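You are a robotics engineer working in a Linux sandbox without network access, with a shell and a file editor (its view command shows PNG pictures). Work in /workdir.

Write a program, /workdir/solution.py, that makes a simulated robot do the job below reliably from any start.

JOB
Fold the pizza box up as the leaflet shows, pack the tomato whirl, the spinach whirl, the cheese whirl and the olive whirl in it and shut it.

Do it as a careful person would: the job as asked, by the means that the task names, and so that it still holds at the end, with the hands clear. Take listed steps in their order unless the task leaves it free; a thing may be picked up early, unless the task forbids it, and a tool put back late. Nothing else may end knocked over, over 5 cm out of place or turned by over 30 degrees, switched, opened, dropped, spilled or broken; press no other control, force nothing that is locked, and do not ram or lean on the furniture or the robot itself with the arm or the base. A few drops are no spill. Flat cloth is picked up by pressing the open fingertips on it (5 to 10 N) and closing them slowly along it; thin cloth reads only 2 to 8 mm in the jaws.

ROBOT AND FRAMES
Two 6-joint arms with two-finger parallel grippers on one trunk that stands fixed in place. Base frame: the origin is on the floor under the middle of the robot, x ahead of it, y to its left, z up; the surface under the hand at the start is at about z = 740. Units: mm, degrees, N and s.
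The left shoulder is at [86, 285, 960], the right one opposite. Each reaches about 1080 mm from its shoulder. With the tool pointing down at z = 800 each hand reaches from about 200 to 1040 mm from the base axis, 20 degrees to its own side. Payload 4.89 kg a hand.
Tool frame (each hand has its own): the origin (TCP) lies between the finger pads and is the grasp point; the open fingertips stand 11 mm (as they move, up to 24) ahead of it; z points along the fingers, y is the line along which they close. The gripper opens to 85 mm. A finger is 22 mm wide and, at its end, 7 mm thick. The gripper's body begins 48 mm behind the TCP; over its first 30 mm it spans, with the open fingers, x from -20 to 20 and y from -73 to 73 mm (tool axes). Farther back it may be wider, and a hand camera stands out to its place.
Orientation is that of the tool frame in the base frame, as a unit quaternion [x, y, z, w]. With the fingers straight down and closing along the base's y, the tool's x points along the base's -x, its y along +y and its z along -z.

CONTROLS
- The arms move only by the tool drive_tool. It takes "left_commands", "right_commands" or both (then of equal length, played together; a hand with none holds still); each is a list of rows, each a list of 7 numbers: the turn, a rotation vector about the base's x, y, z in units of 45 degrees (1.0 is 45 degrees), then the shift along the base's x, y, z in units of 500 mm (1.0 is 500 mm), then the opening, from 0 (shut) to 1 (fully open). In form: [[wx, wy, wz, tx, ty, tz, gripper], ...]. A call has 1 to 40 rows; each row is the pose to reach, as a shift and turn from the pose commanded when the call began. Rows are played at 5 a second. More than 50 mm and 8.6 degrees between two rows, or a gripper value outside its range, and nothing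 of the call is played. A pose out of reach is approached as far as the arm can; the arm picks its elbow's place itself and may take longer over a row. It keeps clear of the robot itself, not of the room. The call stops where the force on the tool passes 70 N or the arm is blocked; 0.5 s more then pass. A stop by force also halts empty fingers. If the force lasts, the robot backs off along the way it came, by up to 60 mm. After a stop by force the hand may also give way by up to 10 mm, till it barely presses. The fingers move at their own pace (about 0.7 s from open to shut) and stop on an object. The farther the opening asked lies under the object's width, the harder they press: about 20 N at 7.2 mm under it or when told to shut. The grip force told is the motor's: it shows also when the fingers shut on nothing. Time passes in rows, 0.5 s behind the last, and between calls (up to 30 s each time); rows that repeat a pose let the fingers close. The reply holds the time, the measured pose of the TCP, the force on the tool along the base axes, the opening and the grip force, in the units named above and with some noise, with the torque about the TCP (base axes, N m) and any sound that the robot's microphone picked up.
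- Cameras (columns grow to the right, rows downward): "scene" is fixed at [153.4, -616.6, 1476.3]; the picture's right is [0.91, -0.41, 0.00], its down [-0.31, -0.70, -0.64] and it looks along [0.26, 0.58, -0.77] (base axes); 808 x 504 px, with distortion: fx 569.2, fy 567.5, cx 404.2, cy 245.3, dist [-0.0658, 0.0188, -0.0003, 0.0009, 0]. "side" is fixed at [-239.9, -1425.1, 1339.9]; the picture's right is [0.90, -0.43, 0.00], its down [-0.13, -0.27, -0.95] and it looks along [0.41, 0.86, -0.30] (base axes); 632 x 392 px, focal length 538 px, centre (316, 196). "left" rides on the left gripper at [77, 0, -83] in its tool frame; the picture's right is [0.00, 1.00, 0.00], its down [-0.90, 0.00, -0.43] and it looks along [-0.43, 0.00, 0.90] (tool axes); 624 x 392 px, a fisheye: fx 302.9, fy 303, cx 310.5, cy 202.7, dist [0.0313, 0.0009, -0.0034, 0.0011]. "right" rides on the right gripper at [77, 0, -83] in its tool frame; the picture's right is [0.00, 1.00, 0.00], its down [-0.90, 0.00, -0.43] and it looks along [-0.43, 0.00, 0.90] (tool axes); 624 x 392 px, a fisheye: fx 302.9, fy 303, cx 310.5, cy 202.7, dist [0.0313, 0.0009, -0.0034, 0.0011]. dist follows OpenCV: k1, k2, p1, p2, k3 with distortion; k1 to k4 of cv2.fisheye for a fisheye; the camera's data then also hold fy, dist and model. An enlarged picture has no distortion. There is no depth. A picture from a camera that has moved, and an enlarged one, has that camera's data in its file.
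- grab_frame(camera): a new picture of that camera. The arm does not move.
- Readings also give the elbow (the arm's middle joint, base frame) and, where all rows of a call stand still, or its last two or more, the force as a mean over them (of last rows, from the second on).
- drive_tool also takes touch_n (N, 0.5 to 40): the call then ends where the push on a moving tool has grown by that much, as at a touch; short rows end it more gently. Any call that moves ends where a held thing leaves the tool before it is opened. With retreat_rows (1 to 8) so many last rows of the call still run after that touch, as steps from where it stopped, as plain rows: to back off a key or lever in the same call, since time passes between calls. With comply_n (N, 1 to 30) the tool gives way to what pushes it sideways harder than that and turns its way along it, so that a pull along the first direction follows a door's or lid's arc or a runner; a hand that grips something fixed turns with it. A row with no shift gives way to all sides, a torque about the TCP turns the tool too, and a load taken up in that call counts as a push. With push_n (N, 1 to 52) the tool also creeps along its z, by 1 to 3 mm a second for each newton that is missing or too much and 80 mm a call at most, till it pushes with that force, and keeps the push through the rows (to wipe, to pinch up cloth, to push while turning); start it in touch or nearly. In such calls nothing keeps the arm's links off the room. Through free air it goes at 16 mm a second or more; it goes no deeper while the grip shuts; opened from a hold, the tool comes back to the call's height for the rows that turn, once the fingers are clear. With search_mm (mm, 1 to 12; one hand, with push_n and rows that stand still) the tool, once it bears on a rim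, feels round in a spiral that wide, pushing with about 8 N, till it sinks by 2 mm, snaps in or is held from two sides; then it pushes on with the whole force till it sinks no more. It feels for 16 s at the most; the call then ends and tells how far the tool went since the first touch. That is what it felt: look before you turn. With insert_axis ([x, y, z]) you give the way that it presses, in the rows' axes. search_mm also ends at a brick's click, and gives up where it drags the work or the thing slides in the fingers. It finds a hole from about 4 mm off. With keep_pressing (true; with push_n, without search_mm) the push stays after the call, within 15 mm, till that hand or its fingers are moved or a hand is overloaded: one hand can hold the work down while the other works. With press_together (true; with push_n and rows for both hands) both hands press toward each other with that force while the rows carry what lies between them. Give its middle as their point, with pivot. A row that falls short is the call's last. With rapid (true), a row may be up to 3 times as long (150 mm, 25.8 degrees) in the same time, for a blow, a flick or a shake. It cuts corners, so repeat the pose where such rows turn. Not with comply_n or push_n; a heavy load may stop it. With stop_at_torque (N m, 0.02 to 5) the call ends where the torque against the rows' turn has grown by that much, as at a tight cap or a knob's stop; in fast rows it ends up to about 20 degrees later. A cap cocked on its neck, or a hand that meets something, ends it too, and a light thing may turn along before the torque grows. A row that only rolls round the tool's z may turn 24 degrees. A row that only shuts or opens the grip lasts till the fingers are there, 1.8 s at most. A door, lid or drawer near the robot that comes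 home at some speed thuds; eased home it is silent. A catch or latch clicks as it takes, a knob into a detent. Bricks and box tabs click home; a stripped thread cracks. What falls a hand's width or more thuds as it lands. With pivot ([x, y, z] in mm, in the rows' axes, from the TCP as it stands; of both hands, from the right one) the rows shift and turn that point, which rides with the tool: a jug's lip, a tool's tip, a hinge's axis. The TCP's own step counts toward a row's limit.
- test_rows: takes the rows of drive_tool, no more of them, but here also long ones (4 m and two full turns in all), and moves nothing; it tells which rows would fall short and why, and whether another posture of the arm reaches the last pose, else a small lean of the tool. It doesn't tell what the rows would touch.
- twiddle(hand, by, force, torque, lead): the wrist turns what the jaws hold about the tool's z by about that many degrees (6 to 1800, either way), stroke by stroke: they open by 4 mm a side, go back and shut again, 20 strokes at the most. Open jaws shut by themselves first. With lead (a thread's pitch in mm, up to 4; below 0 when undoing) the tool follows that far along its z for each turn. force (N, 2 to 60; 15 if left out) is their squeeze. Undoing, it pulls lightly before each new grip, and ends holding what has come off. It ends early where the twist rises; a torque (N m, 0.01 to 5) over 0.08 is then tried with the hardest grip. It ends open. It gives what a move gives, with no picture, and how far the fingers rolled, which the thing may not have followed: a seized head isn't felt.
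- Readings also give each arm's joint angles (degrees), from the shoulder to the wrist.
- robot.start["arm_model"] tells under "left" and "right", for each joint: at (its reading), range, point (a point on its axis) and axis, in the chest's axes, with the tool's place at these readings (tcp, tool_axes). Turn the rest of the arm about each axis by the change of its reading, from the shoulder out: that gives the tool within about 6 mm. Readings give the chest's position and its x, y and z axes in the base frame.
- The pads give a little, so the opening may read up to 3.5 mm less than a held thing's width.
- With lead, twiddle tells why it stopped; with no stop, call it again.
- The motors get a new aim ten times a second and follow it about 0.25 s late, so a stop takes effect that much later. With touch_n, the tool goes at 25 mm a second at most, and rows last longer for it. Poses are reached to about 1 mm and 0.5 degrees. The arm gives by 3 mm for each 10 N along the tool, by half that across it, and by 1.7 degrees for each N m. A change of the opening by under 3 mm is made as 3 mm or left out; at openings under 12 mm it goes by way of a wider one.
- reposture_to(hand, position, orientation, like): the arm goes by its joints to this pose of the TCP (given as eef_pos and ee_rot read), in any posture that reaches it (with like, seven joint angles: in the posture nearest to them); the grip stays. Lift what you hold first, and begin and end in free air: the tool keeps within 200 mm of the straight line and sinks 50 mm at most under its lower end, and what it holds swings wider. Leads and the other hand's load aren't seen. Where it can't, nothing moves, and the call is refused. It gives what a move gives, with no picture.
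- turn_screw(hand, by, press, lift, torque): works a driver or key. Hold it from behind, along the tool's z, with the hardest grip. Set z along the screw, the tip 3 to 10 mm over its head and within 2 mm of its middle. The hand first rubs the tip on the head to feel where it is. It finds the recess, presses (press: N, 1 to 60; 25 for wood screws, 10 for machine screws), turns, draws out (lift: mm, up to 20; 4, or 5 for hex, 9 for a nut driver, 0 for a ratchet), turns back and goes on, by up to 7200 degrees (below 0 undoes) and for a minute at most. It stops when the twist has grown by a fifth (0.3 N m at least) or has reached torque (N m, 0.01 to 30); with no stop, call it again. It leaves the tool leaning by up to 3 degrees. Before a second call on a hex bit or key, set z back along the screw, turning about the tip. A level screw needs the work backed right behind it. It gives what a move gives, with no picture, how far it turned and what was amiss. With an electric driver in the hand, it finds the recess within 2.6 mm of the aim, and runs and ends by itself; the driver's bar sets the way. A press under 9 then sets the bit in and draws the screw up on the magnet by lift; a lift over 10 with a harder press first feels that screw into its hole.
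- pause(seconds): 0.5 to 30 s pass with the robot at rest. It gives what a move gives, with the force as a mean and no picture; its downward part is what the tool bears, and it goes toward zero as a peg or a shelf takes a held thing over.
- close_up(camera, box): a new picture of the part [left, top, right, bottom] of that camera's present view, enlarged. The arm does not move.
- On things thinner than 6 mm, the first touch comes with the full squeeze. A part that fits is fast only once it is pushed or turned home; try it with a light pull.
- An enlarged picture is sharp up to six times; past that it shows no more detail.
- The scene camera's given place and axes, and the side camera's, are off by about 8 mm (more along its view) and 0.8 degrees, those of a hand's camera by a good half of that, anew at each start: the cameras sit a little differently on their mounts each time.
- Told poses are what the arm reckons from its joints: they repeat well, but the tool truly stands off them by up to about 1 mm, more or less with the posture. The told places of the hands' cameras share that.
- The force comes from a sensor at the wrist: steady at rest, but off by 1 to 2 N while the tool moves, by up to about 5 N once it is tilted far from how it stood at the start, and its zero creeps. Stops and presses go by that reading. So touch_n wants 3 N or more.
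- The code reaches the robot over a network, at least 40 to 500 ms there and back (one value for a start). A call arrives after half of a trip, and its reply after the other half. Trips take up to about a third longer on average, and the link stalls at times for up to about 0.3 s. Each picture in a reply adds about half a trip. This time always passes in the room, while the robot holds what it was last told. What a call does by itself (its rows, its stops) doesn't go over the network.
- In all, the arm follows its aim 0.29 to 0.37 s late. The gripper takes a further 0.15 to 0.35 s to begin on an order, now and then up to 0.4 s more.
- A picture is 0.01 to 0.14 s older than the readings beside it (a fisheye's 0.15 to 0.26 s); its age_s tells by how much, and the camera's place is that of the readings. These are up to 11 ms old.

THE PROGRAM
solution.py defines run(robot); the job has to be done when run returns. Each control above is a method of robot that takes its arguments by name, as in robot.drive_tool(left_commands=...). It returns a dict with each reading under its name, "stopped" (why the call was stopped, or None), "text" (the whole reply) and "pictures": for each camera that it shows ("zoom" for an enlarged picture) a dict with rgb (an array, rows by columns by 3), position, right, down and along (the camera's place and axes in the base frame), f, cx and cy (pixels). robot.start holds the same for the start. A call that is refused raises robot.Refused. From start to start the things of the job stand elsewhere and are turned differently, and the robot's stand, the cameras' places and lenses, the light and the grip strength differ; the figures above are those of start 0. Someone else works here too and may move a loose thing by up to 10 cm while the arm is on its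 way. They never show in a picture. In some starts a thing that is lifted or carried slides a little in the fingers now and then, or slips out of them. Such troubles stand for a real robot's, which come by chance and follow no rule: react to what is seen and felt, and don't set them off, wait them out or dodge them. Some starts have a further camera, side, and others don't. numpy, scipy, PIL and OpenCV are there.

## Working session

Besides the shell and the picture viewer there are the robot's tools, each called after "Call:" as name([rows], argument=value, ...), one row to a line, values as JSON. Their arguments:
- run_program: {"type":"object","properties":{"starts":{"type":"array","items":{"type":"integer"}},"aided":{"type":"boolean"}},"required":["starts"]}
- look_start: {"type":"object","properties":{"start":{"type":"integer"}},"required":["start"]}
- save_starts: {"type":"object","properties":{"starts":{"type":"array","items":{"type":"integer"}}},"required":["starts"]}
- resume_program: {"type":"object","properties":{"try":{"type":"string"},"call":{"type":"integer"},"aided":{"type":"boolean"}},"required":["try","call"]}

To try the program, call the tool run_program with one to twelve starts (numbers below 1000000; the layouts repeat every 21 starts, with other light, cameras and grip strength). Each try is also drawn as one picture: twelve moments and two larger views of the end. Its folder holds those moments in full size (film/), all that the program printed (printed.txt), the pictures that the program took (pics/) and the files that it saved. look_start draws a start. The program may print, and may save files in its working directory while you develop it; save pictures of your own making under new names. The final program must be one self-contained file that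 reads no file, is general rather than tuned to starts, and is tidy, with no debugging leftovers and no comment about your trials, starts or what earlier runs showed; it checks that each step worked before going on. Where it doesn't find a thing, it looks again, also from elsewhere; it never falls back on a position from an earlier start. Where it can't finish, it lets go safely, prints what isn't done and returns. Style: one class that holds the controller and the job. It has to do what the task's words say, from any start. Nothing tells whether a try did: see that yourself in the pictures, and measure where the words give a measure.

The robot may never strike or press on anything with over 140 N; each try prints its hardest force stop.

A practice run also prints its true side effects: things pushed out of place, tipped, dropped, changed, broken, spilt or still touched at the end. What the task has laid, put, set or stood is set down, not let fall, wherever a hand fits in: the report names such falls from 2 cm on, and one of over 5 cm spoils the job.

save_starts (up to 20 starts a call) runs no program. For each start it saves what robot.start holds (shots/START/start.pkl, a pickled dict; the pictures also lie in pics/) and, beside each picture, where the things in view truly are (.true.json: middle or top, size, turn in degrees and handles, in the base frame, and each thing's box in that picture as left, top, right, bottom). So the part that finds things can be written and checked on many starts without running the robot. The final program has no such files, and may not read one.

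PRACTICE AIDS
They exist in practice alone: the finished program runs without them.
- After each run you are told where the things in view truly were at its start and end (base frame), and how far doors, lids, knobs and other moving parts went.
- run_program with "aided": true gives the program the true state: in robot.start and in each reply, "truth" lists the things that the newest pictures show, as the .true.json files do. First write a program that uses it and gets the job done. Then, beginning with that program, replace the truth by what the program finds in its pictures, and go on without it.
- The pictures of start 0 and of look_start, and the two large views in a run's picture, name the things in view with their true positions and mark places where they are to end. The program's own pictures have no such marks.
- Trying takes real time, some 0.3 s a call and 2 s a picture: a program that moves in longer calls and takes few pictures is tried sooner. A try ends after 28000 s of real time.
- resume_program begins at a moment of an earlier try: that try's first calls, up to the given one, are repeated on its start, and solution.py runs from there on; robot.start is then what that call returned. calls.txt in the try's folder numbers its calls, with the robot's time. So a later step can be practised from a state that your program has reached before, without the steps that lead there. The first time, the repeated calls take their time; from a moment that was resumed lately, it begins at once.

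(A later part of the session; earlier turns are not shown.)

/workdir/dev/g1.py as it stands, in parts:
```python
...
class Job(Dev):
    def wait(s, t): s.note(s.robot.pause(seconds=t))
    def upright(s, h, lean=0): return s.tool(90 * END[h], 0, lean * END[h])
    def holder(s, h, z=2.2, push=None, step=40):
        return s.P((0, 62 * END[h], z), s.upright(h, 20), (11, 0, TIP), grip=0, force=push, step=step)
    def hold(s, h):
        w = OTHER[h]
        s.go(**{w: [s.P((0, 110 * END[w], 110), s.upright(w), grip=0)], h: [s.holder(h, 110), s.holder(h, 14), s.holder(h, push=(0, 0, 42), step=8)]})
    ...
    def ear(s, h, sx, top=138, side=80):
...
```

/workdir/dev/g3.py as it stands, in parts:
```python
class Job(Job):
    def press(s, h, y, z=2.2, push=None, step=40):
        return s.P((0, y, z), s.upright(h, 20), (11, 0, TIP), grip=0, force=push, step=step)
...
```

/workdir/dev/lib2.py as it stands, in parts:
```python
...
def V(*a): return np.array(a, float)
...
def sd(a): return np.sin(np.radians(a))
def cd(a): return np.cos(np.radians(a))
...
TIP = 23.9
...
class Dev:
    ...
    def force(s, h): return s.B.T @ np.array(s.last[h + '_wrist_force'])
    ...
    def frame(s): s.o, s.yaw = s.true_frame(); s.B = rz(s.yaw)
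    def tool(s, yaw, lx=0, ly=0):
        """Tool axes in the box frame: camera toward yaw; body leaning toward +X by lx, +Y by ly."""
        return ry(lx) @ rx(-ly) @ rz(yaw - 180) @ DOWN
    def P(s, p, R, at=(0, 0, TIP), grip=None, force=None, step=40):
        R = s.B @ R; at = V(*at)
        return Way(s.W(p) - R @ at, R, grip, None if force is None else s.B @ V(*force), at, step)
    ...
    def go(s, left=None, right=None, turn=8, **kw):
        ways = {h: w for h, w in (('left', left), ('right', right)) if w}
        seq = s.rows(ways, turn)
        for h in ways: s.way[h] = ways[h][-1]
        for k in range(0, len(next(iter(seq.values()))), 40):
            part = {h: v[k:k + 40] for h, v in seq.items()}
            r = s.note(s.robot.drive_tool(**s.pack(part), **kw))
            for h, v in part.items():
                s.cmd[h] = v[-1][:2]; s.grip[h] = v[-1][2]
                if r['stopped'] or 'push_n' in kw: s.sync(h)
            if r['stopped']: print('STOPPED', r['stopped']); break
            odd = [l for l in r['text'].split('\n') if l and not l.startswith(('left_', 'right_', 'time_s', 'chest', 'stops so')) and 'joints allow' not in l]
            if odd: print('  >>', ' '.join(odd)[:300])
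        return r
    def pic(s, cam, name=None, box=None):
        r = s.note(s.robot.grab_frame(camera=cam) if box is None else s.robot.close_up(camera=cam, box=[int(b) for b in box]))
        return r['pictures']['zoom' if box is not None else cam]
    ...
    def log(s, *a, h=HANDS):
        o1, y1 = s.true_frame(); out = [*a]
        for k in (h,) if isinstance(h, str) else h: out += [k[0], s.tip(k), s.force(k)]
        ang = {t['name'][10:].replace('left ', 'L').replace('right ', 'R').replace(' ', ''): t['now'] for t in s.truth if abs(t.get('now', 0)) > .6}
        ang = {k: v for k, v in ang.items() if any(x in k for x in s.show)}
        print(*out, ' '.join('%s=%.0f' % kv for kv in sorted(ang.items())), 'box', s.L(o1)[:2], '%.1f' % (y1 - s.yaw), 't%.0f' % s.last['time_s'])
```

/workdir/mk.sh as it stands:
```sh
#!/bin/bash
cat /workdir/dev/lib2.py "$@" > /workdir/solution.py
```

```bash
cd /workdir && cat > dev/h4.py <<'EOF'
class Job(Job):
    def corner(s, y=88, z=50.5, f=None, step=40): return s.P((0, y, z), s.tool(90, 0, 35), (0, 0, TIP), 0, f, step)
    def back_up(s, x=83, r=42, N=18, F=7, top=90, yh=-45):
        R = s.tool(180, -20); at = (-11, 0, TIP)
        def Q(a, n=0, up=0, out=0, f=0, step=40):
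            return s.P((-x - out, -86.5 - r * cd(a), r * sd(a) + up), R, at, 0, V(-n, -f * sd(a), -f * cd(a) + (3 if a == 0 and up == 0 else 0)), step)
        R = s.tool(180)
        def H(n): return s.press('left', yh, push=(n, 0, 45))
        s.go(left=[s.press('left', -170, 110), s.press('left', yh, 110), s.press('left', yh, 14), H(0)._replace(step=8)], right=[s.P((0, -320, 90), R), s.P((-91, -300, 90), R), Q(0, up=90, out=8)]); s.log('hold')
        s.go(right=[Q(0, up=8, out=8), Q(0, out=8, step=5), Q(0, step=4), Q(0, N, step=3)], left=[H(0)] * 3 + [H(N * .8)]); s.log('push')
        for a0 in range(0, top, 30):
            s.go(right=[Q(a, N, f=F * min(1, a / 22)) for a in range(a0 + 5, a0 + 31, 5)]); s.log('arc', a0 + 30, h='right')
        s.wait(5)
        s.go(right=[Q(a, N, f=F * (a - 55) / 40) for a in range(top - 5, 54, -10)] + [Q(55, out=10), Q(55, out=50), Q(55, out=50, up=200)], left=[H(N * .8)] * 4 + [H(0)]); s.log('free', h='right')
    def shut(s):
        def Q(y, z, lean, f=None, step=40): return s.P((0, y, z), s.tool(-90, 0, -lean), (-11, 0, TIP), 0, None if f is None else (0, *f), step)
        def A(a, r=180, out=0): return Q(-86.5 - r * cd(a) - (1.5 + out) * sd(a), 1.5 + r * sd(a) - (1.5 + out) * cd(a), max(15, 100 - a), step=20)
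        s.go(left=[s.press('left', -45, 110), s.corner(95, 110), s.corner(92, 60), s.corner(f=(0, 0, 20), step=4)], right=[s.P((-130, -330, 240), s.upright('right')), Q(-330, 200, 40), A(50, out=30)]); s.log('corner')
        s.go(right=[A(a) for a in range(50, 91, 10)]); s.log('up', h='right')
        def C(p, r=132, f=1.5): return Q(-86.5 + r * cd(p) - 1.5 * sd(p), 49.5 + r * sd(p) + 1.5 * cd(p), p / 6, (-f * sd(p), f * cd(p)), 15)
        for p0 in (90, 60, 45, 30, 20, 10, 5):
            p1 = {90: 60, 60: 45, 45: 30, 30: 20, 20: 10, 10: 5, 5: 0}[p0]
            s.go(right=[C(p) for p in np.linspace(p0, p1, 5)[1:]]); s.log('shut', p1, h='right')
            if np.abs(s.force('right')).max() > 20: break
        s.go(right=[C(0, f=10)]); s.log('home', h='right'); s.wait(6)
        s.go(right=[C(5), C(20), Q(0, 200, 0)]); s.log('free', h='right')
        s.go(left=[s.corner(95, 60), s.corner(130, 150)]); s.wait(10); s.log('end'); s.pic('left'); s.pic('scene')
def run(robot):
    d = s = Job(robot); d.pic('scene'); d.pic('right'); d.frame(); d.show = ['wing', 'flap', 'lid', 'backwall', 'Lback']
    s.back_up(); s.frame(); s.shut()
EOF
./mk.sh dev/g1.py dev/g3.py dev/h4.py
```

```text
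(no output)
```

Call:
resume_program(try="026_start5", call=83, aided=true)

```text
start 5: the program ran to its end; ended at 306 s after 25 calls; force stops 0; side effects: none; picture: runs/030_start5/film.png
truly, at the start (base frame, mm): pizza box middle [621.0, -59.0, 741.0], turned 176.0 degrees; tomato whirl middle [577.0, 349.0, 761.0], turned 125.0 degrees; pizza box inside top [621.0, -61.0, 743.0], turned 176.0 degrees; spinach whirl middle [626.0, 279.0, 761.0], turned -165.0 degrees; cheese whirl middle [651.0, 401.0, 761.0], turned -95.0 degrees; olive whirl middle [700.0, 330.0, 761.0], turned -25.0 degrees; cooling board middle [638.0, 340.0, 745.0], turned 125.0 degrees; pizza box right side middle [516.0, -52.0, 741.0], turned to 0.0 degrees (shut 90.0, open 0.0); pizza box right back ear middle [509.0, -162.0, 741.0], turned to 0.0 degrees (shut 90.0, open 0.0); pizza box back wall middle [614.0, -170.0, 741.0], turned to -0.0 degrees (shut 90.0, open 0.0); pizza box right front ear middle [524.0, 60.0, 741.0], turned to -0.0 degrees (shut 90.0, open 0.0); pizza box front wall middle [629.0, 51.0, 741.0], turned to -0.0 degrees (shut 90.0, open 0.0); pizza box wall top middle [631.0, 78.0, 741.0], turned to -0.0 degrees (shut 90.0, open 0.0); pizza box left side middle [727.0, -67.0, 741.0], turned to 0.0 degrees (shut 90.0, open 0.0); pizza box inner wall middle [633.0, 105.0, 741.0], turned to 0.0 degrees (shut 90.0, open 0.0); pizza box left back ear middle [719.0, -177.0, 741.0], turned to 0.0 degrees (shut 90.0, open 0.0)
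truly, at the end (base frame, mm): pizza box middle [617.0, -56.0, 741.0], turned 175.0 degrees; tomato whirl middle [577.0, 349.0, 761.0], turned 125.0 degrees; pizza box inside top [617.0, -58.0, 743.0], turned 175.0 degrees; spinach whirl middle [626.0, 279.0, 761.0], turned -165.0 degrees; cheese whirl middle [651.0, 401.0, 761.0], turned -95.0 degrees; olive whirl middle [700.0, 330.0, 761.0], turned -25.0 degrees; pizza box wall top middle [625.0, 27.0, 790.0], turned to 89.1 degrees (shut 90.0, open 0.0); pizza box front wall middle [625.0, 30.0, 766.0], turned to 89.4 degrees (shut 90.0, open 0.0); pizza box inner wall middle [624.0, 23.0, 766.0], turned to 90.0 degrees (shut 90.0, open 0.0); pizza box left side middle [699.0, -63.0, 766.0], turned to 89.2 degrees (shut 90.0, open 0.0); pizza box right side middle [536.0, -49.0, 766.0], turned to 89.4 degrees (shut 90.0, open 0.0); pizza box left back ear middle [665.0, -148.0, 766.0], turned to 80.8 degrees (shut 90.0, open 0.0); pizza box right back ear middle [555.0, -138.0, 766.0], turned to 81.6 degrees (shut 90.0, open 0.0); pizza box back wall middle [608.0, -167.0, 743.0], turned to 2.7 degrees (shut 90.0, open 0.0); pizza box left lid wing middle [676.0, -281.0, 763.0], turned to 86.8 degrees (shut 90.0, open 0.0); pizza box right lid wing middle [521.0, -268.0, 763.0], turned to 87.9 degrees (shut 90.0, open 0.0)
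truly, parts that move: pizza box right side turns from 90 (shut) to 0 (open) degrees: 0 at the start, 0 to 89.4 on the way, 89.4 at the end; pizza box right back ear turns from 90 (shut) to 0 (open) degrees: 0 at the start, 0 to 112.9 on the way, 81.6 at the end; pizza box back wall turns from 90 (shut) to 0 (open) degrees: -0 at the start, -0.2 to 2.7 on the way, 2.7 at the end; pizza box right front ear turns from 90 (shut) to 0 (open) degrees: -0 at the start, -0 to -0 on the way, -0 at the end; pizza box front wall turns from 90 (shut) to 0 (open) degrees: -0 at the start, -0 to 89.4 on the way, 89.4 at the end; pizza box wall top turns from 90 (shut) to 0 (open) degrees: -0 at the start, -0 to 89.2 on the way, 89.1 at the end; pizza box left side turns from 90 (shut) to 0 (open) degrees: 0 at the start, 0 to 89.2 on the way, 89.2 at the end; pizza box inner wall turns from 90 (shut) to 0 (open) degrees: 0 at the start, 0 to 90 on the way, 90 at the end
hold l [ -1.3 -46.8   2.4] [-2.  -2.  44.5] r [ -90.6 -128.9   90. ] [-0.6 -0.8  0.2] Lbackear=81 Llidwing=87 Rlidwing=88 box [-1.   1.2] -0.2 t240
push l [ -1.3 -46.6   2.5] [12.  -1.3 43. ] r [ -82.7 -128.7    0.1] [-20.2  -1.6   5.1] Lbackear=81 Llidwing=87 Rlidwing=88 box [-1.1  0.9] 0.0 t243
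arc 30 r [ -74.6 -120.7   27. ] [-0.6 -0.3 -0.3] Lbackear=81 Llidwing=87 Rlidwing=88 backwall=3 lid=-2 box [-1.1  0.9] 0.0 t246
arc 60 r [ -75.2 -105.1   40.8] [-0.  -0.7 -0.5] Lbackear=81 Llidwing=87 Rlidwing=88 backwall=3 lid=-2 box [-1.6  0.9] 0.1 t248
arc 90 r [-75.8 -87.7  45. ] [ -1.1 -12.4  -0.6] Lbackear=81 Llidwing=87 Rlidwing=88 backwall=3 lid=-2 box [-2.   1.3] -0.3 t250
free r [-132.5 -110.   235. ] [-0.2 -0.4 -0.5] Lbackear=81 Llidwing=87 Rlidwing=88 backwall=3 lid=-2 box [-2.3  2.3] -0.5 t260
corner l [-0.2 87.1 50.7] [ 0.8 -1.8 13.5] r [   0.2 -225.7  119.4] [ 0.6 -1.6  0.6] Lbackear=81 Llidwing=87 Rlidwing=88 backwall=3 lid=-2 lidflap=102 box [-0.6 -0. ] 0.2 t268
up r [  0.6 -87.9 182.1] [-0.  -1.  -0.2] Lbackear=81 Llidwing=87 Rlidwing=88 backwall=3 lid=-2 box [-0.6 -0. ] 0.2 t270
shut 60 r [  0.4 -20.7 164.6] [-0.6 -0.6  0.1] Lbackear=81 Llidwing=87 Rlidwing=88 backwall=3 lid=-2 box [-0.6 -0. ] 0.2 t273
shut 45 r [  0.6   6.1 144.1] [-0.1 -0.6  0.2] Lbackear=81 Llidwing=87 Rlidwing=88 backwall=3 lid=-2 box [-0.6 -0. ] 0.2 t275
shut 30 r [  0.5  27.7 117.1] [ 0.3 -0.8  0.4] Lbackear=81 Llidwing=87 Rlidwing=88 backwall=3 lid=-2 box [-0.6 -0. ] 0.2 t276
shut 20 r [ 0.4 37.7 96.3] [-0.2 -0.9 -0.2] Lbackear=81 Llidwing=87 Rlidwing=88 backwall=3 lid=-2 box [-0.6 -0. ] 0.2 t278
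shut 10 r [-0.  43.5 73.9] [ 0.2 -0.2 -0.5] Lbackear=81 Llidwing=87 Rlidwing=88 backwall=3 lid=-2 box [-0.6 -0. ] 0.2 t280
shut 5 r [ 0.3 45.2 62.6] [-0.2 -0.8 -0.1] Lbackear=81 Llidwing=87 Rlidwing=88 backwall=3 lid=-2 box [-0.6 -0. ] 0.2 t282
shut 0 r [ 0.1 45.9 51.2] [-0.2 -0.6 -0.2] Lbackear=81 Llidwing=87 Rlidwing=88 backwall=3 lid=-2 box [-0.6 -0. ] 0.2 t283
home r [-0.4 44.9 46.3] [-0.3 -0.5  0. ] Lbackear=81 Llidwing=87 Rlidwing=88 backwall=3 lid=-2 box [-0.6 -0. ] 0.2 t284
free r [  0.4  -0.  200.1] [-0.6 -0.6 -0.3] Lbackear=81 Llidwing=87 Rlidwing=88 backwall=3 box [-0.6 -0. ] 0.2 t294
end l [  0.8 127.5 154.1] [ 0.9 -3.9  0.2] r [  0.3   0.4 200.4] [-0.1 -0.5 -0.6] Lbackear=81 Llidwing=87 Rlidwing=88 backwall=3 lid=-2 box [-0.6 -0. ] 0.2 t306
```

```bash
cd /workdir && sed -i 's/s.back_up(); s.frame(); s.shut()/s.back_up(78.7, 112, 11, 2.8, 90, -60); s.frame()\n    if s.T["back wall"]["now"] > 30: s.shut()/' dev/h4.py && ./mk.sh dev/g1.py dev/g3.py dev/h4.py
```

```text
(no output)
```

Call:
resume_program(try="026_start5", call=83, aided=true)

```text
start 5: the program ran to its end; ended at 258 s after 9 calls; force stops 0; side effects: pizza box is still touched; picture: runs/031_start5/film.png
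truly, at the start (base frame, mm): pizza box middle [621.0, -59.0, 741.0], turned 176.0 degrees; tomato whirl middle [577.0, 349.0, 761.0], turned 125.0 degrees; pizza box inside top [621.0, -61.0, 743.0], turned 176.0 degrees; spinach whirl middle [626.0, 279.0, 761.0], turned -165.0 degrees; cheese whirl middle [651.0, 401.0, 761.0], turned -95.0 degrees; olive whirl middle [700.0, 330.0, 761.0], turned -25.0 degrees; cooling board middle [638.0, 340.0, 745.0], turned 125.0 degrees; pizza box right side middle [516.0, -52.0, 741.0], turned to 0.0 degrees (shut 90.0, open 0.0); pizza box right back ear middle [509.0, -162.0, 741.0], turned to 0.0 degrees (shut 90.0, open 0.0); pizza box back wall middle [614.0, -170.0, 741.0], turned to -0.0 degrees (shut 90.0, open 0.0); pizza box right front ear middle [524.0, 60.0, 741.0], turned to -0.0 degrees (shut 90.0, open 0.0); pizza box front wall middle [629.0, 51.0, 741.0], turned to -0.0 degrees (shut 90.0, open 0.0); pizza box wall top middle [631.0, 78.0, 741.0], turned to -0.0 degrees (shut 90.0, open 0.0); pizza box left side middle [727.0, -67.0, 741.0], turned to 0.0 degrees (shut 90.0, open 0.0); pizza box inner wall middle [633.0, 105.0, 741.0], turned to 0.0 degrees (shut 90.0, open 0.0); pizza box left back ear middle [719.0, -177.0, 741.0], turned to 0.0 degrees (shut 90.0, open 0.0)
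truly, at the end (base frame, mm): pizza box middle [617.0, -57.0, 741.0], turned 176.0 degrees; tomato whirl middle [577.0, 349.0, 761.0], turned 125.0 degrees; pizza box inside top [617.0, -59.0, 743.0], turned 176.0 degrees; spinach whirl middle [626.0, 279.0, 761.0], turned -165.0 degrees; cheese whirl middle [651.0, 401.0, 761.0], turned -95.0 degrees; pizza box back wall middle [610.0, -167.0, 746.0], turned to 10.6 degrees (shut 90.0, open 0.0); pizza box right back ear middle [556.0, -141.0, 766.0], turned to 81.6 degrees (shut 90.0, open 0.0); pizza box left back ear middle [667.0, -148.0, 766.0], turned to 80.9 degrees (shut 90.0, open 0.0); pizza box right side middle [535.0, -52.0, 766.0], turned to 89.0 degrees (shut 90.0, open 0.0); pizza box left side middle [699.0, -63.0, 766.0], turned to 89.0 degrees (shut 90.0, open 0.0); pizza box inner wall middle [622.0, 22.0, 766.0], turned to 91.0 degrees (shut 90.0, open 0.0); pizza box lid middle [603.0, -270.0, 768.0], turned to 2.0 degrees (shut 90.0, open 0.0); pizza box wall top middle [623.0, 26.0, 790.0], turned to 88.2 degrees (shut 90.0, open 0.0); pizza box front wall middle [623.0, 29.0, 766.0], turned to 89.4 degrees (shut 90.0, open 0.0); pizza box right lid wing middle [526.0, -264.0, 787.0], turned to 88.0 degrees (shut 90.0, open 0.0); pizza box left lid wing middle [681.0, -275.0, 787.0], turned to 86.8 degrees (shut 90.0, open 0.0)
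truly, parts that move: pizza box right side turns from 90 (shut) to 0 (open) degrees: 0 at the start, 0 to 89.1 on the way, 89 at the end; pizza box right back ear turns from 90 (shut) to 0 (open) degrees: 0 at the start, 0 to 85.7 on the way, 81.6 at the end; pizza box back wall turns from 90 (shut) to 0 (open) degrees: -0 at the start, -0.2 to 46 on the way, 10.6 at the end; pizza box right front ear turns from 90 (shut) to 0 (open) degrees: -0 at the start, -0 to -0 on the way, -0 at the end; pizza box front wall turns from 90 (shut) to 0 (open) degrees: -0 at the start, -0 to 89.4 on the way, 89.4 at the end; pizza box wall top turns from 90 (shut) to 0 (open) degrees: -0 at the start, -0 to 89.2 on the way, 88.2 at the end; pizza box left side turns from 90 (shut) to 0 (open) degrees: 0 at the start, 0 to 89.1 on the way, 89 at the end; pizza box inner wall turns from 90 (shut) to 0 (open) degrees: 0 at the start, 0 to 91 on the way, 91 at the end
hold l [ -1.1 -61.5   2.5] [-1.4 -2.2 45.3] r [ -86.4 -198.7   90. ] [-0.3 -0.   0.3] Lbackear=81 Rlidwing=88 lidflap=102 box [-1.1  0.9] 0.0 t239
push l [ -0.9 -61.3   2.5] [ 7.8 -2.2 44.5] r [ -79.2 -198.8    0.1] [-16.6  -0.3   6.1] Lbackear=81 Rlidwing=94 lidflap=102 box [-1.1  0.9] 0.0 t242
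arc 30 r [ -77.  -183.7   55.5] [-8.3 -1.8 -2.7] Lbackear=81 Rlidwing=96 backwall=24 lid=10 lidflap=102 box [-1.6  0.9] 0.8 t244
arc 60 r [ -75.3 -142.    97.4] [-6.7 -1.5 -1.3] Lbackear=86 Llidwing=87 Rlidwing=104 backwall=46 lid=14 lidflap=102 box [-1.8  1.1] 1.1 t246
arc 90 r [-74.  -85.4 113.8] [-0.2 -0.7 -0.5] Lbackear=81 Llidwing=87 Rlidwing=88 backwall=11 lid=2 box [-2.5  1.1] 1.0 t249
free r [-128.8 -150.6  292.5] [-0.4 -0.8 -0.5] Lbackear=81 Llidwing=87 Rlidwing=88 backwall=11 lid=2 box [-2.6  0.8] 0.8 t258
```

```bash
cd /workdir
cat > dev/g4.py <<'EOF'
class Job(Job):
    def corner(s, y=88, z=50.5, f=None, step=40): return s.P((0, y, z), s.tool(90, 0, 35), (0, 0, TIP), 0, f, step)
    def ramp(s, r, a, lean, deep=0, n=0, m=0, out=0, step=15):
        p = (0, -86.5 - (r + out) * cd(a) - 1.5 * sd(a), 1.5 + (r + out) * sd(a) - 1.5 * cd(a))
        return s.P(p, s.tool(-90, 0, -lean), (-11, 0, TIP - deep), 0, (0, -n * cd(a) - m * sd(a), n * sd(a) - m * cd(a)), step)
    def raise_lid(s, r, hold=5, top=88):
        def A(*a, **k): return s.ramp(r, *a, **k)
        s.go(right=[A(0, 0, -90, out=10, step=40), A(0, 0, -8, out=10, step=40), A(0, 0, m=-3, out=10, step=5), A(0, 0, m=-3, step=5), A(0, 0, n=7, m=-2, step=3)]); s.log('push', h='right')
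        s.go(right=[A(3, 0, 0, 7, .5, step=5), A(5, 15, 0, 7, .6, step=5), A(8, 35, 1, 5, .8, step=5)]); s.log('lean', h='right')
        s.go(right=[A(14, 40, 20, 1, 1), A(22, 40, 24, 0, 1), A(30, 40, 24, 0, 1)]); s.log('under', h='right')
        for a0 in (30, 60):
            s.go(right=[A(a, 40 - (a - 30) / 2, 24, 0, 1) for a in np.linspace(a0, a0 + 30 if a0 < 60 else top, 5)[1:]]); s.log('arc', h='right')
        s.wait(hold)
        s.go(right=[A(a, 40 - (a - 30) / 2, 24) for a in (75, 60, 48, 38)] + [A(38, 36, 24, out=40, step=40)]); s.log('free', h='right')
    def shut(s):
        def Q(y, z, lean, f=None, step=40): return s.P((0, y, z), s.tool(-90, 0, -lean), (-11, 0, TIP), 0, None if f is None else (0, *f), step)
        s.go(left=[s.holder('left', 110), s.corner(95, 110), s.corner(92, 60), s.corner(f=(0, 0, 20), step=4)]); s.log('corner')
        s.go(right=[s.ramp(212.7, a, 40 - (a - 30) / 2, 28) for a in range(38, 91, 13)]); s.log('up', h='right')
        def C(p, r=132, f=1.5): return Q(-86.5 + r * cd(p) - 1.5 * sd(p), 49.5 + r * sd(p) + 1.5 * cd(p), p / 9, (-f * sd(p), f * cd(p)), 15)
        for p0 in (90, 60, 45, 30, 20, 10, 5):
            p1 = {90: 60, 60: 45, 45: 30, 30: 20, 20: 10, 10: 5, 5: 0}[p0]
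            s.go(right=[C(p) for p in np.linspace(p0, p1, 5)[1:]]); s.log('shut', p1, h='right')
            if np.abs(s.force('right')).max() > 20: break
        s.go(right=[C(0, f=10)]); s.log('home', h='right'); s.wait(6)
        s.go(right=[C(5), C(20), Q(0, 200, 0)]); s.log('free', h='right')
        s.go(left=[s.corner(95, 60), s.corner(130, 150)]); s.wait(10); s.log('end'); s.pic('left'); s.pic('scene')
def run(robot):
    d = s = Job(robot); d.pic('scene'); d.pic('right'); d.frame(); d.show = ['wing', 'flap', 'lid', 'backwall', 'backear']
    s.go(left=[s.press('left', -170, 110), s.holder('left', 110)]); s.hold('left'); s.frame()
    s.ear('right', 1, 150, 89); s.ear('right', -1, 150, 89)
    s.go(right=[s.P((0, -320, 110), s.upright('right'))]); s.pic('right'); s.frame(); d.show = ['wing', 'flap', 'lid', 'backwall']
    s.raise_lid(212.7); s.pic('scene'); s.log('rest', h='right')
    if s.T['back wall']['now'] > 30: s.shut()
EOF
./mk.sh dev/g1.py dev/g3.py dev/g4.py
```

```text
(no output)
```

Call:
resume_program(try="026_start5", call=83, aided=true)

```text
start 5: the program ran to its end; ended at 291 s after 20 calls; force stops 0; side effects: pizza box is still touched; picture: runs/032_start5/film.png
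truly, at the start (base frame, mm): pizza box middle [621.0, -59.0, 741.0], turned 176.0 degrees; tomato whirl middle [577.0, 349.0, 761.0], turned 125.0 degrees; pizza box inside top [621.0, -61.0, 743.0], turned 176.0 degrees; spinach whirl middle [626.0, 279.0, 761.0], turned -165.0 degrees; cheese whirl middle [651.0, 401.0, 761.0], turned -95.0 degrees; olive whirl middle [700.0, 330.0, 761.0], turned -25.0 degrees; cooling board middle [638.0, 340.0, 745.0], turned 125.0 degrees; pizza box right side middle [516.0, -52.0, 741.0], turned to 0.0 degrees (shut 90.0, open 0.0); pizza box right back ear middle [509.0, -162.0, 741.0], turned to 0.0 degrees (shut 90.0, open 0.0); pizza box back wall middle [614.0, -170.0, 741.0], turned to -0.0 degrees (shut 90.0, open 0.0); pizza box right front ear middle [524.0, 60.0, 741.0], turned to -0.0 degrees (shut 90.0, open 0.0); pizza box front wall middle [629.0, 51.0, 741.0], turned to -0.0 degrees (shut 90.0, open 0.0); pizza box wall top middle [631.0, 78.0, 741.0], turned to -0.0 degrees (shut 90.0, open 0.0); pizza box left side middle [727.0, -67.0, 741.0], turned to 0.0 degrees (shut 90.0, open 0.0); pizza box inner wall middle [633.0, 105.0, 741.0], turned to 0.0 degrees (shut 90.0, open 0.0); pizza box left back ear middle [719.0, -177.0, 741.0], turned to 0.0 degrees (shut 90.0, open 0.0)
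truly, at the end (base frame, mm): pizza box middle [621.0, -54.0, 741.0], turned 175.0 degrees; tomato whirl middle [577.0, 349.0, 761.0], turned 125.0 degrees; pizza box inside top [621.0, -55.0, 743.0], turned 175.0 degrees; spinach whirl middle [626.0, 279.0, 761.0], turned -165.0 degrees; cheese whirl middle [651.0, 401.0, 761.0], turned -95.0 degrees; olive whirl middle [700.0, 330.0, 761.0], turned -25.0 degrees; pizza box inner wall middle [627.0, 26.0, 766.0], turned to 90.3 degrees (shut 90.0, open 0.0); pizza box front wall middle [628.0, 33.0, 766.0], turned to 89.4 degrees (shut 90.0, open 0.0); pizza box wall top middle [628.0, 29.0, 790.0], turned to 88.9 degrees (shut 90.0, open 0.0); pizza box lid flap middle [598.0, -334.0, 807.0], turned to 101.8 degrees (shut 90.0, open 0.0); pizza box right side middle [540.0, -47.0, 766.0], turned to 91.5 degrees (shut 90.0, open 0.0); pizza box left side middle [701.0, -60.0, 766.0], turned to 91.5 degrees (shut 90.0, open 0.0); pizza box right back ear middle [560.0, -130.0, 765.0], turned to 94.8 degrees (shut 90.0, open 0.0); pizza box left back ear middle [668.0, -139.0, 765.0], turned to 95.0 degrees (shut 90.0, open 0.0); pizza box lid middle [603.0, -266.0, 766.0], turned to 17.1 degrees (shut 90.0, open 0.0); pizza box right lid wing middle [526.0, -257.0, 784.0], turned to 87.9 degrees (shut 90.0, open 0.0)
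truly, parts that move: pizza box right side turns from 90 (shut) to 0 (open) degrees: 0 at the start, 0 to 91.6 on the way, 91.5 at the end; pizza box right back ear turns from 90 (shut) to 0 (open) degrees: 0 at the start, 0 to 161.4 on the way, 94.8 at the end; pizza box back wall turns from 90 (shut) to 0 (open) degrees: -0 at the start, -0.2 to 0.2 on the way, 0 at the end; pizza box right front ear turns from 90 (shut) to 0 (open) degrees: -0 at the start, -0 to -0 on the way, -0 at the end; pizza box front wall turns from 90 (shut) to 0 (open) degrees: -0 at the start, -0 to 89.4 on the way, 89.4 at the end; pizza box wall top turns from 90 (shut) to 0 (open) degrees: -0 at the start, -0 to 89.2 on the way, 88.9 at the end; pizza box left side turns from 90 (shut) to 0 (open) degrees: 0 at the start, 0 to 91.6 on the way, 91.5 at the end; pizza box inner wall turns from 90 (shut) to 0 (open) degrees: 0 at the start, 0 to 90.3 on the way, 90.3 at the end
ear r [ 50.1 -57.9   6.2] [-0.6 -2.5  3.4] Lbackear=162 Llidwing=87 Rbackear=81 Rlidwing=88 box [0. 0.] 0.0 t248
free r [  55.3 -113.1   99.4] [-0.7 -0.5 -0.6] Lbackear=95 Llidwing=87 Rbackear=81 Rlidwing=88 box [0.3 0. ] -0.0 t255
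ear r [-48.2 -57.7   6.4] [ 0.2 -3.1  4.6] Lbackear=95 Llidwing=87 Rbackear=161 Rlidwing=88 box [0.3 0. ] -0.0 t260
free r [ -54.9 -112.8   99. ] [-0.6 -0.8 -0.6] Lbackear=95 Llidwing=87 Rbackear=95 Rlidwing=88 box [0.3 0. ] -0.0 t267
push r [   0.1 -298.6    0.1] [-2.2 -9.8  1.8] Llidwing=87 Rlidwing=88 lidflap=102 box [ 0. -0.] 0.1 t272
lean r [   0.5 -295.6   30.7] [-0.1 -5.2  0.3] Llidwing=87 Rlidwing=88 lid=6 lidflap=102 box [ 0. -0.] 0.1 t274
under r [   1.6 -278.4  113.6] [ -0.  -22.9  14.2] Llidwing=87 Rlidwing=88 lid=36 lidflap=102 box [0.7 4. ] 0.1 t276
arc r [  -0.2 -193.7  185.9] [ 0.3 -2.  -0.3] Llidwing=87 Rlidwing=88 lid=61 lidflap=102 box [0.7 4. ] 0.1 t279
arc r [  0.  -95.  214.5] [-0.1 -1.2 -0.5] Llidwing=87 Rlidwing=88 lid=17 box [0.6 3.6] 0.3 t282
free r [   0.1 -286.   156.5] [ 0.  -0.5  0.7] Llidwing=87 Rlidwing=88 lid=17 lidflap=102 box [0.8 3.4] 0.4 t291
rest r [   0.1 -286.   156.5] [ 0.  -0.5  0.7] Rlidwing=88 lid=17 lidflap=102 box [0.8 3.5] 0.3 t291
```

```bash
cd /workdir && cat > dev/g4.py <<'EOF'
class Job(Job):
    def corner(s, y=88, z=50.5, f=None, step=40): return s.P((0, y, z), s.tool(90, 0, 35), (0, 0, TIP), 0, f, step)
    def raise_lid(s, r=128, hold=5):
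        def G(a, grip, up=0, out=0):
            p = V(-77.2 - out, -86.5, 1.5) + r * V(0, -cd(a), sd(a)) + (22 + up) * V(0, sd(a), cd(a))
            return s.P(p, s.tool(-90, 0, -15 + a * .6), (0, 0, 14), grip, None, 15 if up == 0 else 40)
        s.go(right=[G(0, 30, 80), G(0, 30, 25), G(0, 30)]); s.go(right=[G(0, 0)] * 2); s.log('pinch', s.last['right_opening'], s.last['right_grip_force'], h='right')
        for a0 in (0, 30, 60):
            s.go(right=[G(a0 + k * 7.5, 0) for k in (1, 2, 3, 4)]); s.log('arc', h='right')
        s.wait(hold)
        s.go(right=[G(a, 0) for a in (80, 70, 60, 52)]); s.go(right=[G(52, 30)] * 2)
        s.go(right=[G(52, 30, 45), G(52, 0, 45, 70)]); s.log('free', h='right')
    def shut(s):
        def Q(y, z, lean, f=None, step=40): return s.P((0, y, z), s.tool(-90, 0, -lean), (-11, 0, TIP), 0, None if f is None else (0, *f), step)
        def A(a, r=180, out=0): return Q(-86.5 - r * cd(a) - (1.5 + out) * sd(a), 1.5 + r * sd(a) - (1.5 + out) * cd(a), max(10, 95 - a), step=20)
        s.go(left=[s.holder('left', 110), s.corner(95, 110), s.corner(92, 60), s.corner(f=(0, 0, 20), step=4)], right=[s.P((-150, -330, 200), s.upright('right')), Q(-330, 200, 45), A(45, out=30)]); s.log('corner')
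        s.go(right=[A(a) for a in range(50, 91, 10)]); s.log('up', h='right')
        def C(p, r=132, f=1.5): return Q(-86.5 + r * cd(p) - 1.5 * sd(p), 49.5 + r * sd(p) + 1.5 * cd(p), p / 9, (-f * sd(p), f * cd(p)), 15)
        for p0 in (90, 60, 45, 30, 20, 10, 5):
            p1 = {90: 60, 60: 45, 45: 30, 30: 20, 20: 10, 10: 5, 5: 0}[p0]
            s.go(right=[C(p) for p in np.linspace(p0, p1, 5)[1:]]); s.log('shut', p1, h='right')
            if np.abs(s.force('right')).max() > 20: break
        s.go(right=[C(0, f=10)]); s.log('home', h='right'); s.wait(6)
        s.go(right=[C(5), C(20), Q(0, 200, 0)]); s.log('free', h='right')
        s.go(left=[s.corner(95, 60), s.corner(130, 150)]); s.wait(10); s.log('end'); s.pic('left'); s.pic('scene')
def run(robot):
    d = s = Job(robot); d.pic('scene'); d.pic('right'); d.frame(); d.show = ['backear', 'side']
    s.go(left=[s.press('left', -170, 110), s.holder('left', 110)]); s.hold('left'); s.frame()
    s.ear('right', 1, 140, 89); s.ear('right', -1, 140, 89)
    s.go(right=[s.P((0, -260, 130), s.upright('right'))]); s.pic('right'); s.frame(); d.show = ['wing', 'flap', 'lid', 'backwall']
    s.raise_lid(); s.pic('scene'); s.log('rest', h='right')
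    if s.T['back wall']['now'] > 30: s.shut()
EOF
./mk.sh dev/g1.py dev/g3.py dev/g4.py
```

```text
(no output)
```

Call:
resume_program(try="026_start5", call=83, aided=true)

```text
start 5: the program ran to its end; ended at 337 s after 38 calls; force stops 7, the hardest at 103 N; side effects: pizza box lid is still touched; picture: runs/033_start5/film.png
truly, at the start (base frame, mm): pizza box middle [621.0, -59.0, 741.0], turned 176.0 degrees; tomato whirl middle [577.0, 349.0, 761.0], turned 125.0 degrees; pizza box inside top [621.0, -61.0, 743.0], turned 176.0 degrees; spinach whirl middle [626.0, 279.0, 761.0], turned -165.0 degrees; cheese whirl middle [651.0, 401.0, 761.0], turned -95.0 degrees; olive whirl middle [700.0, 330.0, 761.0], turned -25.0 degrees; cooling board middle [638.0, 340.0, 745.0], turned 125.0 degrees; pizza box right side middle [516.0, -52.0, 741.0], turned to 0.0 degrees (shut 90.0, open 0.0); pizza box right back ear middle [509.0, -162.0, 741.0], turned to 0.0 degrees (shut 90.0, open 0.0); pizza box back wall middle [614.0, -170.0, 741.0], turned to -0.0 degrees (shut 90.0, open 0.0); pizza box right front ear middle [524.0, 60.0, 741.0], turned to -0.0 degrees (shut 90.0, open 0.0); pizza box front wall middle [629.0, 51.0, 741.0], turned to -0.0 degrees (shut 90.0, open 0.0); pizza box wall top middle [631.0, 78.0, 741.0], turned to -0.0 degrees (shut 90.0, open 0.0); pizza box left side middle [727.0, -67.0, 741.0], turned to 0.0 degrees (shut 90.0, open 0.0); pizza box inner wall middle [633.0, 105.0, 741.0], turned to 0.0 degrees (shut 90.0, open 0.0); pizza box left back ear middle [719.0, -177.0, 741.0], turned to 0.0 degrees (shut 90.0, open 0.0)
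truly, at the end (base frame, mm): pizza box middle [636.0, -6.0, 741.0], turned 179.0 degrees; tomato whirl middle [577.0, 349.0, 761.0], turned 125.0 degrees; pizza box inside top [636.0, -8.0, 743.0], turned 179.0 degrees; spinach whirl middle [626.0, 279.0, 761.0], turned -165.0 degrees; cheese whirl middle [651.0, 401.0, 761.0], turned -95.0 degrees; olive whirl middle [700.0, 330.0, 761.0], turned -25.0 degrees; pizza box lid middle [635.0, -43.0, 855.0], turned to 36.5 degrees (shut 90.0, open 0.0); pizza box lid flap middle [637.0, 19.0, 905.0], turned to 101.9 degrees (shut 90.0, open 0.0); pizza box right lid wing middle [554.0, -25.0, 846.0], turned to 74.7 degrees (shut 90.0, open 0.0); pizza box left lid wing middle [718.0, -29.0, 846.0], turned to 74.6 degrees (shut 90.0, open 0.0); pizza box wall top middle [638.0, 77.0, 791.0], turned to 73.0 degrees (shut 90.0, open 0.0); pizza box back wall middle [634.0, -92.0, 766.0], turned to 90.5 degrees (shut 90.0, open 0.0); pizza box right back ear middle [579.0, -88.0, 766.0], turned to 90.6 degrees (shut 90.0, open 0.0); pizza box left back ear middle [689.0, -90.0, 766.0], turned to 90.6 degrees (shut 90.0, open 0.0); pizza box inner wall middle [638.0, 74.0, 768.0], turned to 105.8 degrees (shut 90.0, open 0.0); pizza box front wall middle [638.0, 81.0, 766.0], turned to 89.7 degrees (shut 90.0, open 0.0)
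truly, parts that move: pizza box right side turns from 90 (shut) to 0 (open) degrees: 0 at the start, 0 to 91.6 on the way, 88.3 at the end; pizza box right back ear turns from 90 (shut) to 0 (open) degrees: 0 at the start, 0 to 151.5 on the way, 90.6 at the end; pizza box back wall turns from 90 (shut) to 0 (open) degrees: -0 at the start, -0.2 to 91.4 on the way, 90.5 at the end; pizza box right front ear turns from 90 (shut) to 0 (open) degrees: -0 at the start, -0 to -0 on the way, -0 at the end; pizza box front wall turns from 90 (shut) to 0 (open) degrees: -0 at the start, -0 to 89.7 on the way, 89.7 at the end; pizza box wall top turns from 90 (shut) to 0 (open) degrees: -0 at the start, -0 to 89.2 on the way, 73 at the end; pizza box left side turns from 90 (shut) to 0 (open) degrees: 0 at the start, 0 to 91.6 on the way, 88.3 at the end; pizza box inner wall turns from 90 (shut) to 0 (open) degrees: 0 at the start, 0 to 105.8 on the way, 105.8 at the end
5  0.5] 0.3 t302
shut 60 r [  0.8 -21.1 164.6] [ 0.5 -1.6  0.4] Llidwing=87 Rlidwing=88 backwall=90 lid=29 lidflap=102 box [-0.5  0.5] 0.3 t305
shut 45 r [  1.1   4.1 149.6] [ -4.1 -10.   13.4] Llidwing=87 Rlidwing=88 backwall=91 lid=41 lidflap=102 box [-0.5  0.5] 0.3 t306
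STOPPED stopped in row 4 (right hand): the force on the tool passed its limit at 83 N (the readings are from after the stop); the commanded pose is now the measured one
shut 30 r [  3.4  14.1 153.7] [-1.7 -5.2  6.6] Llidwing=85 Rlidwing=86 backwall=91 lid=41 lidflap=102 box [2.1 3. ] 1.0 t308
STOPPED stopped in row 5 (right hand): the force on the tool passed its limit at 91 N (the readings are from after the stop); the commanded pose is now the measured one
shut 20 r [  7.4  17.8 147.7] [-1.9 -3.5  7.6] Llidwing=82 Rlidwing=82 backwall=91 lid=41 lidflap=102 box [ 6.  16.7] 2.1 t310
STOPPED stopped in row 5 (right hand): the force on the tool passed its limit at 89 N (the readings are from after the stop); the commanded pose is now the measured one
shut 10 r [  9.4  22.6 145. ] [-1.8 -4.5  6.8] Llidwing=77 Rlidwing=78 backwall=91 lid=41 lidflap=102 box [ 7.7 22.4] 3.0 t311
STOPPED stopped in row 5 (right hand): the force on the tool passed its limit at 94 N (the readings are from after the stop); the commanded pose is now the measured one
shut 5 r [ 11.5  26.5 144.8] [-2.1 -6.   7.2] Llidwing=76 Rlidwing=76 backwall=91 lid=41 lidflap=102 box [ 9.5 25.8] 3.5 t313
STOPPED stopped in row 4 (right hand): the force on the tool passed its limit at 103 N (the readings are from after the stop); the commanded pose is now the measured one
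shut 0 r [ 12.6  28.9 144.2] [-1.2 -5.7  8.8] Llidwing=75 Rlidwing=76 backwall=91 lid=41 lidflap=102 box [10.9 28.9] 3.5 t314
STOPPED stopped in row 4 (right hand): the force on the tool passed its limit at 100 N (the readings are from after the stop); the commanded pose is now the measured one
home r [ 13.6  30.  142.6] [-1.7 -6.8  8.1] Llidwing=75 Rlidwing=75 backwall=91 lid=41 lidflap=102 box [11.3 30.9] 3.4 t316
STOPPED stopped in row 5 (right hand): the force on the tool passed its limit at 96 N (the readings are from after the stop); the commanded pose is now the measured one
free r [ 15.   32.1 142.1] [-1.3 -5.8  7.8] Llidwing=74 Rlidwing=74 backwall=91 lid=42 lidflap=102 box [12.7 33.8] 3.7 t324
end l [  8.6 149.3 166.6] [ 0.6 -3.6 -0.3] r [ 15.3  32.4 140.2] [-0.3 -0.9  0. ] Llidwing=75 Rlidwing=75 backwall=90 lid=36 lidflap=102 box [12.2 52.1] 3.5 t337
```

```bash
cd /workdir && head -14 runs/033_start5/printed.txt | cut -c1-200; grep -n "" runs/033_start5/calls.txt | sed -n '83,112p' | cut -d: -f2 | tr '\n' ';'
```

```text
ear r [ 46.3 -64.    6. ] [-0.6 -2.7  2.8] Lbackear=152 Lside=92 Rbackear=81 Rside=89 box [0.3 0. ] -0.0 t248
free r [  55.8 -113.1   99.2] [-0.8 -0.7 -0.6] Lbackear=90 Lside=92 Rbackear=81 Rside=89 box [0.3 0. ] -0.0 t255
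ear r [-44.  -64.    6.4] [ 0.4 -3.2  3.5] Lbackear=90 Lside=92 Rbackear=150 Rside=92 box [0.5 0. ] -0.1 t260
free r [ -54.4 -113.4   99.1] [-0.5 -0.7 -0.6] Lbackear=90 Lside=92 Rbackear=90 Rside=92 box [0.5 0. ] -0.1 t267
pinch 2.9 25.4 r [ -77.2 -213.6   23.8] [ 0.2 -0.6  0. ] Rlidwing=90 lidflap=102 box [0.2 0.1] -0.1 t273
arc r [ -77.1 -187.5   84.3] [ 0.2 -4.4 -3.9] Rlidwing=90 backwall=34 lid=-8 lidflap=102 box [0.2 0.1] -0.1 t276
arc r [ -77.  -133.   124.6] [-1.  -5.6 -0.5] Rlidwing=90 backwall=65 lid=-8 lidflap=102 box [0.2 0.1] -0.1 t278
arc r [-76.9 -65.9 131.5] [-2.  -5.6  2.1] Rlidwing=90 backwall=90 lid=-2 lidflap=102 box [0.2 0.1] -0.1 t280
free r [-146.8 -112.2  143.9] [-0.3 -0.6 -0.7] Rlidwing=88 backwall=39 lidflap=102 box [0.4 0.1] 0.1 t293
rest r [-146.8 -112.2  143.9] [-0.3 -0.6 -0.7] Llidwing=87 Rlidwing=88 backwall=39 lidflap=102 box [0.4 0.1] 0.1 t293
corner l [-0.2 87.2 50.8] [ 1.  -1.7 14.9] r [   0.8 -235.9  106.3] [ 0.7 -1.9  1. ] Llidwing=87 Rlidwing=88 backwall=39 lidflap=102 box [-0.5  0.5] 0.3 t299
up r [  1.4 -87.4 182.1] [ 0.1 -1.7 -0.3] Llidwing=87 Rlidwing=88 backwall=86 lid=6 lidflap=102 box [-0.5  0.5] 0.3 t302
shut 60 r [  0.8 -21.1 164.6] [ 0.5 -1.6  0.4] Llidwing=87 Rlidwing=88 backwall=90 lid=29 lidflap=102 box [-0.5  0.5] 0.3 t305
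shut 45 r [  1.1   4.1 149.6] [ -4.1 -10.   13.4] Llidwing=87 Rlidwing=88 backwall=91 lid=41 lidflap=102 box [-0.5  0.5] 0.3 t306
83 234.7 s drive_tool;84 234.9 s grab_frame;85 235.2 s grab_frame;86 238.2 s drive_tool;87 244.1 s drive_tool;88 248.2 s drive_tool;89 252.8 s pause;90 255.3 s drive_tool;91 259.8 s drive_tool;92 264.5 s pause;93 267.0 s drive_tool;94 268.7 s drive_tool;95 268.9 s grab_frame;96 271.2 s drive_tool;97 273.1 s drive_tool;98 275.5 s drive_tool;99 278.0 s drive_tool;100 280.5 s drive_tool;101 286.2 s pause;102 288.7 s drive_tool;103 291.3 s drive_tool;104 293.0 s drive_tool;105 293.2 s grab_frame;106 299.2 s drive_tool;107 302.3 s drive_tool;108 304.8 s drive_tool;109 306.5 s drive_tool;110 308.1 s drive_tool;111 309.8 s drive_tool;112 311.4 s drive_tool;
```

```bash
cd /workdir
python3 - <<'EOF'
s=open('/workdir/dev/lib2.py').read()
s=s.replace("if r['stopped']: print('STOPPED', r['stopped']); break","if r['stopped']:\n                print('STOPPED', r['stopped'])\n                if 'limit' in r['stopped']: s.log('stop'); raise SystemExit\n                break")
open('/workdir/dev/lib2.py','w').write(s)
s=open('/workdir/dev/g4.py').read()
s=s.replace("""    s.go(left=[s.press('left', -170, 110), s.holder('left', 110)]); s.hold('left'); s.frame()
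""","""    d.show = ['wing', 'backear', 'side']
    for sg in (1, -1):
        R = s.upright('right'); at = (0, 5.5 * np.sign(R[0, 1] * -sg), TIP)
        def A(a, m=0, up=0): return s.P((sg * (77.2 + 32 * cd(a) + 1.5 * sd(a)), -238, 1.5 + 32 * sd(a) - 1.5 * cd(a) + up), R, at, 0, (sg * m * sd(a), 0, -m * cd(a)))
        s.go(right=[A(70, up=60), A(70)] + [A(a, 4) for a in np.linspace(88, 166, 8)]); s.wait(6)
        s.go(right=[A(a) for a in np.linspace(166, 75, 7)] + [A(75, up=60)]); s.log('wing', h='right')
    s.go(left=[s.press('left', -170, 110), s.holder('left', 110)]); s.hold('left'); s.frame()
""")
open('/workdir/dev/g4.py','w').write(s)
EOF
./mk.sh dev/g1.py dev/g3.py dev/g4.py
```

```text
(no output)
```

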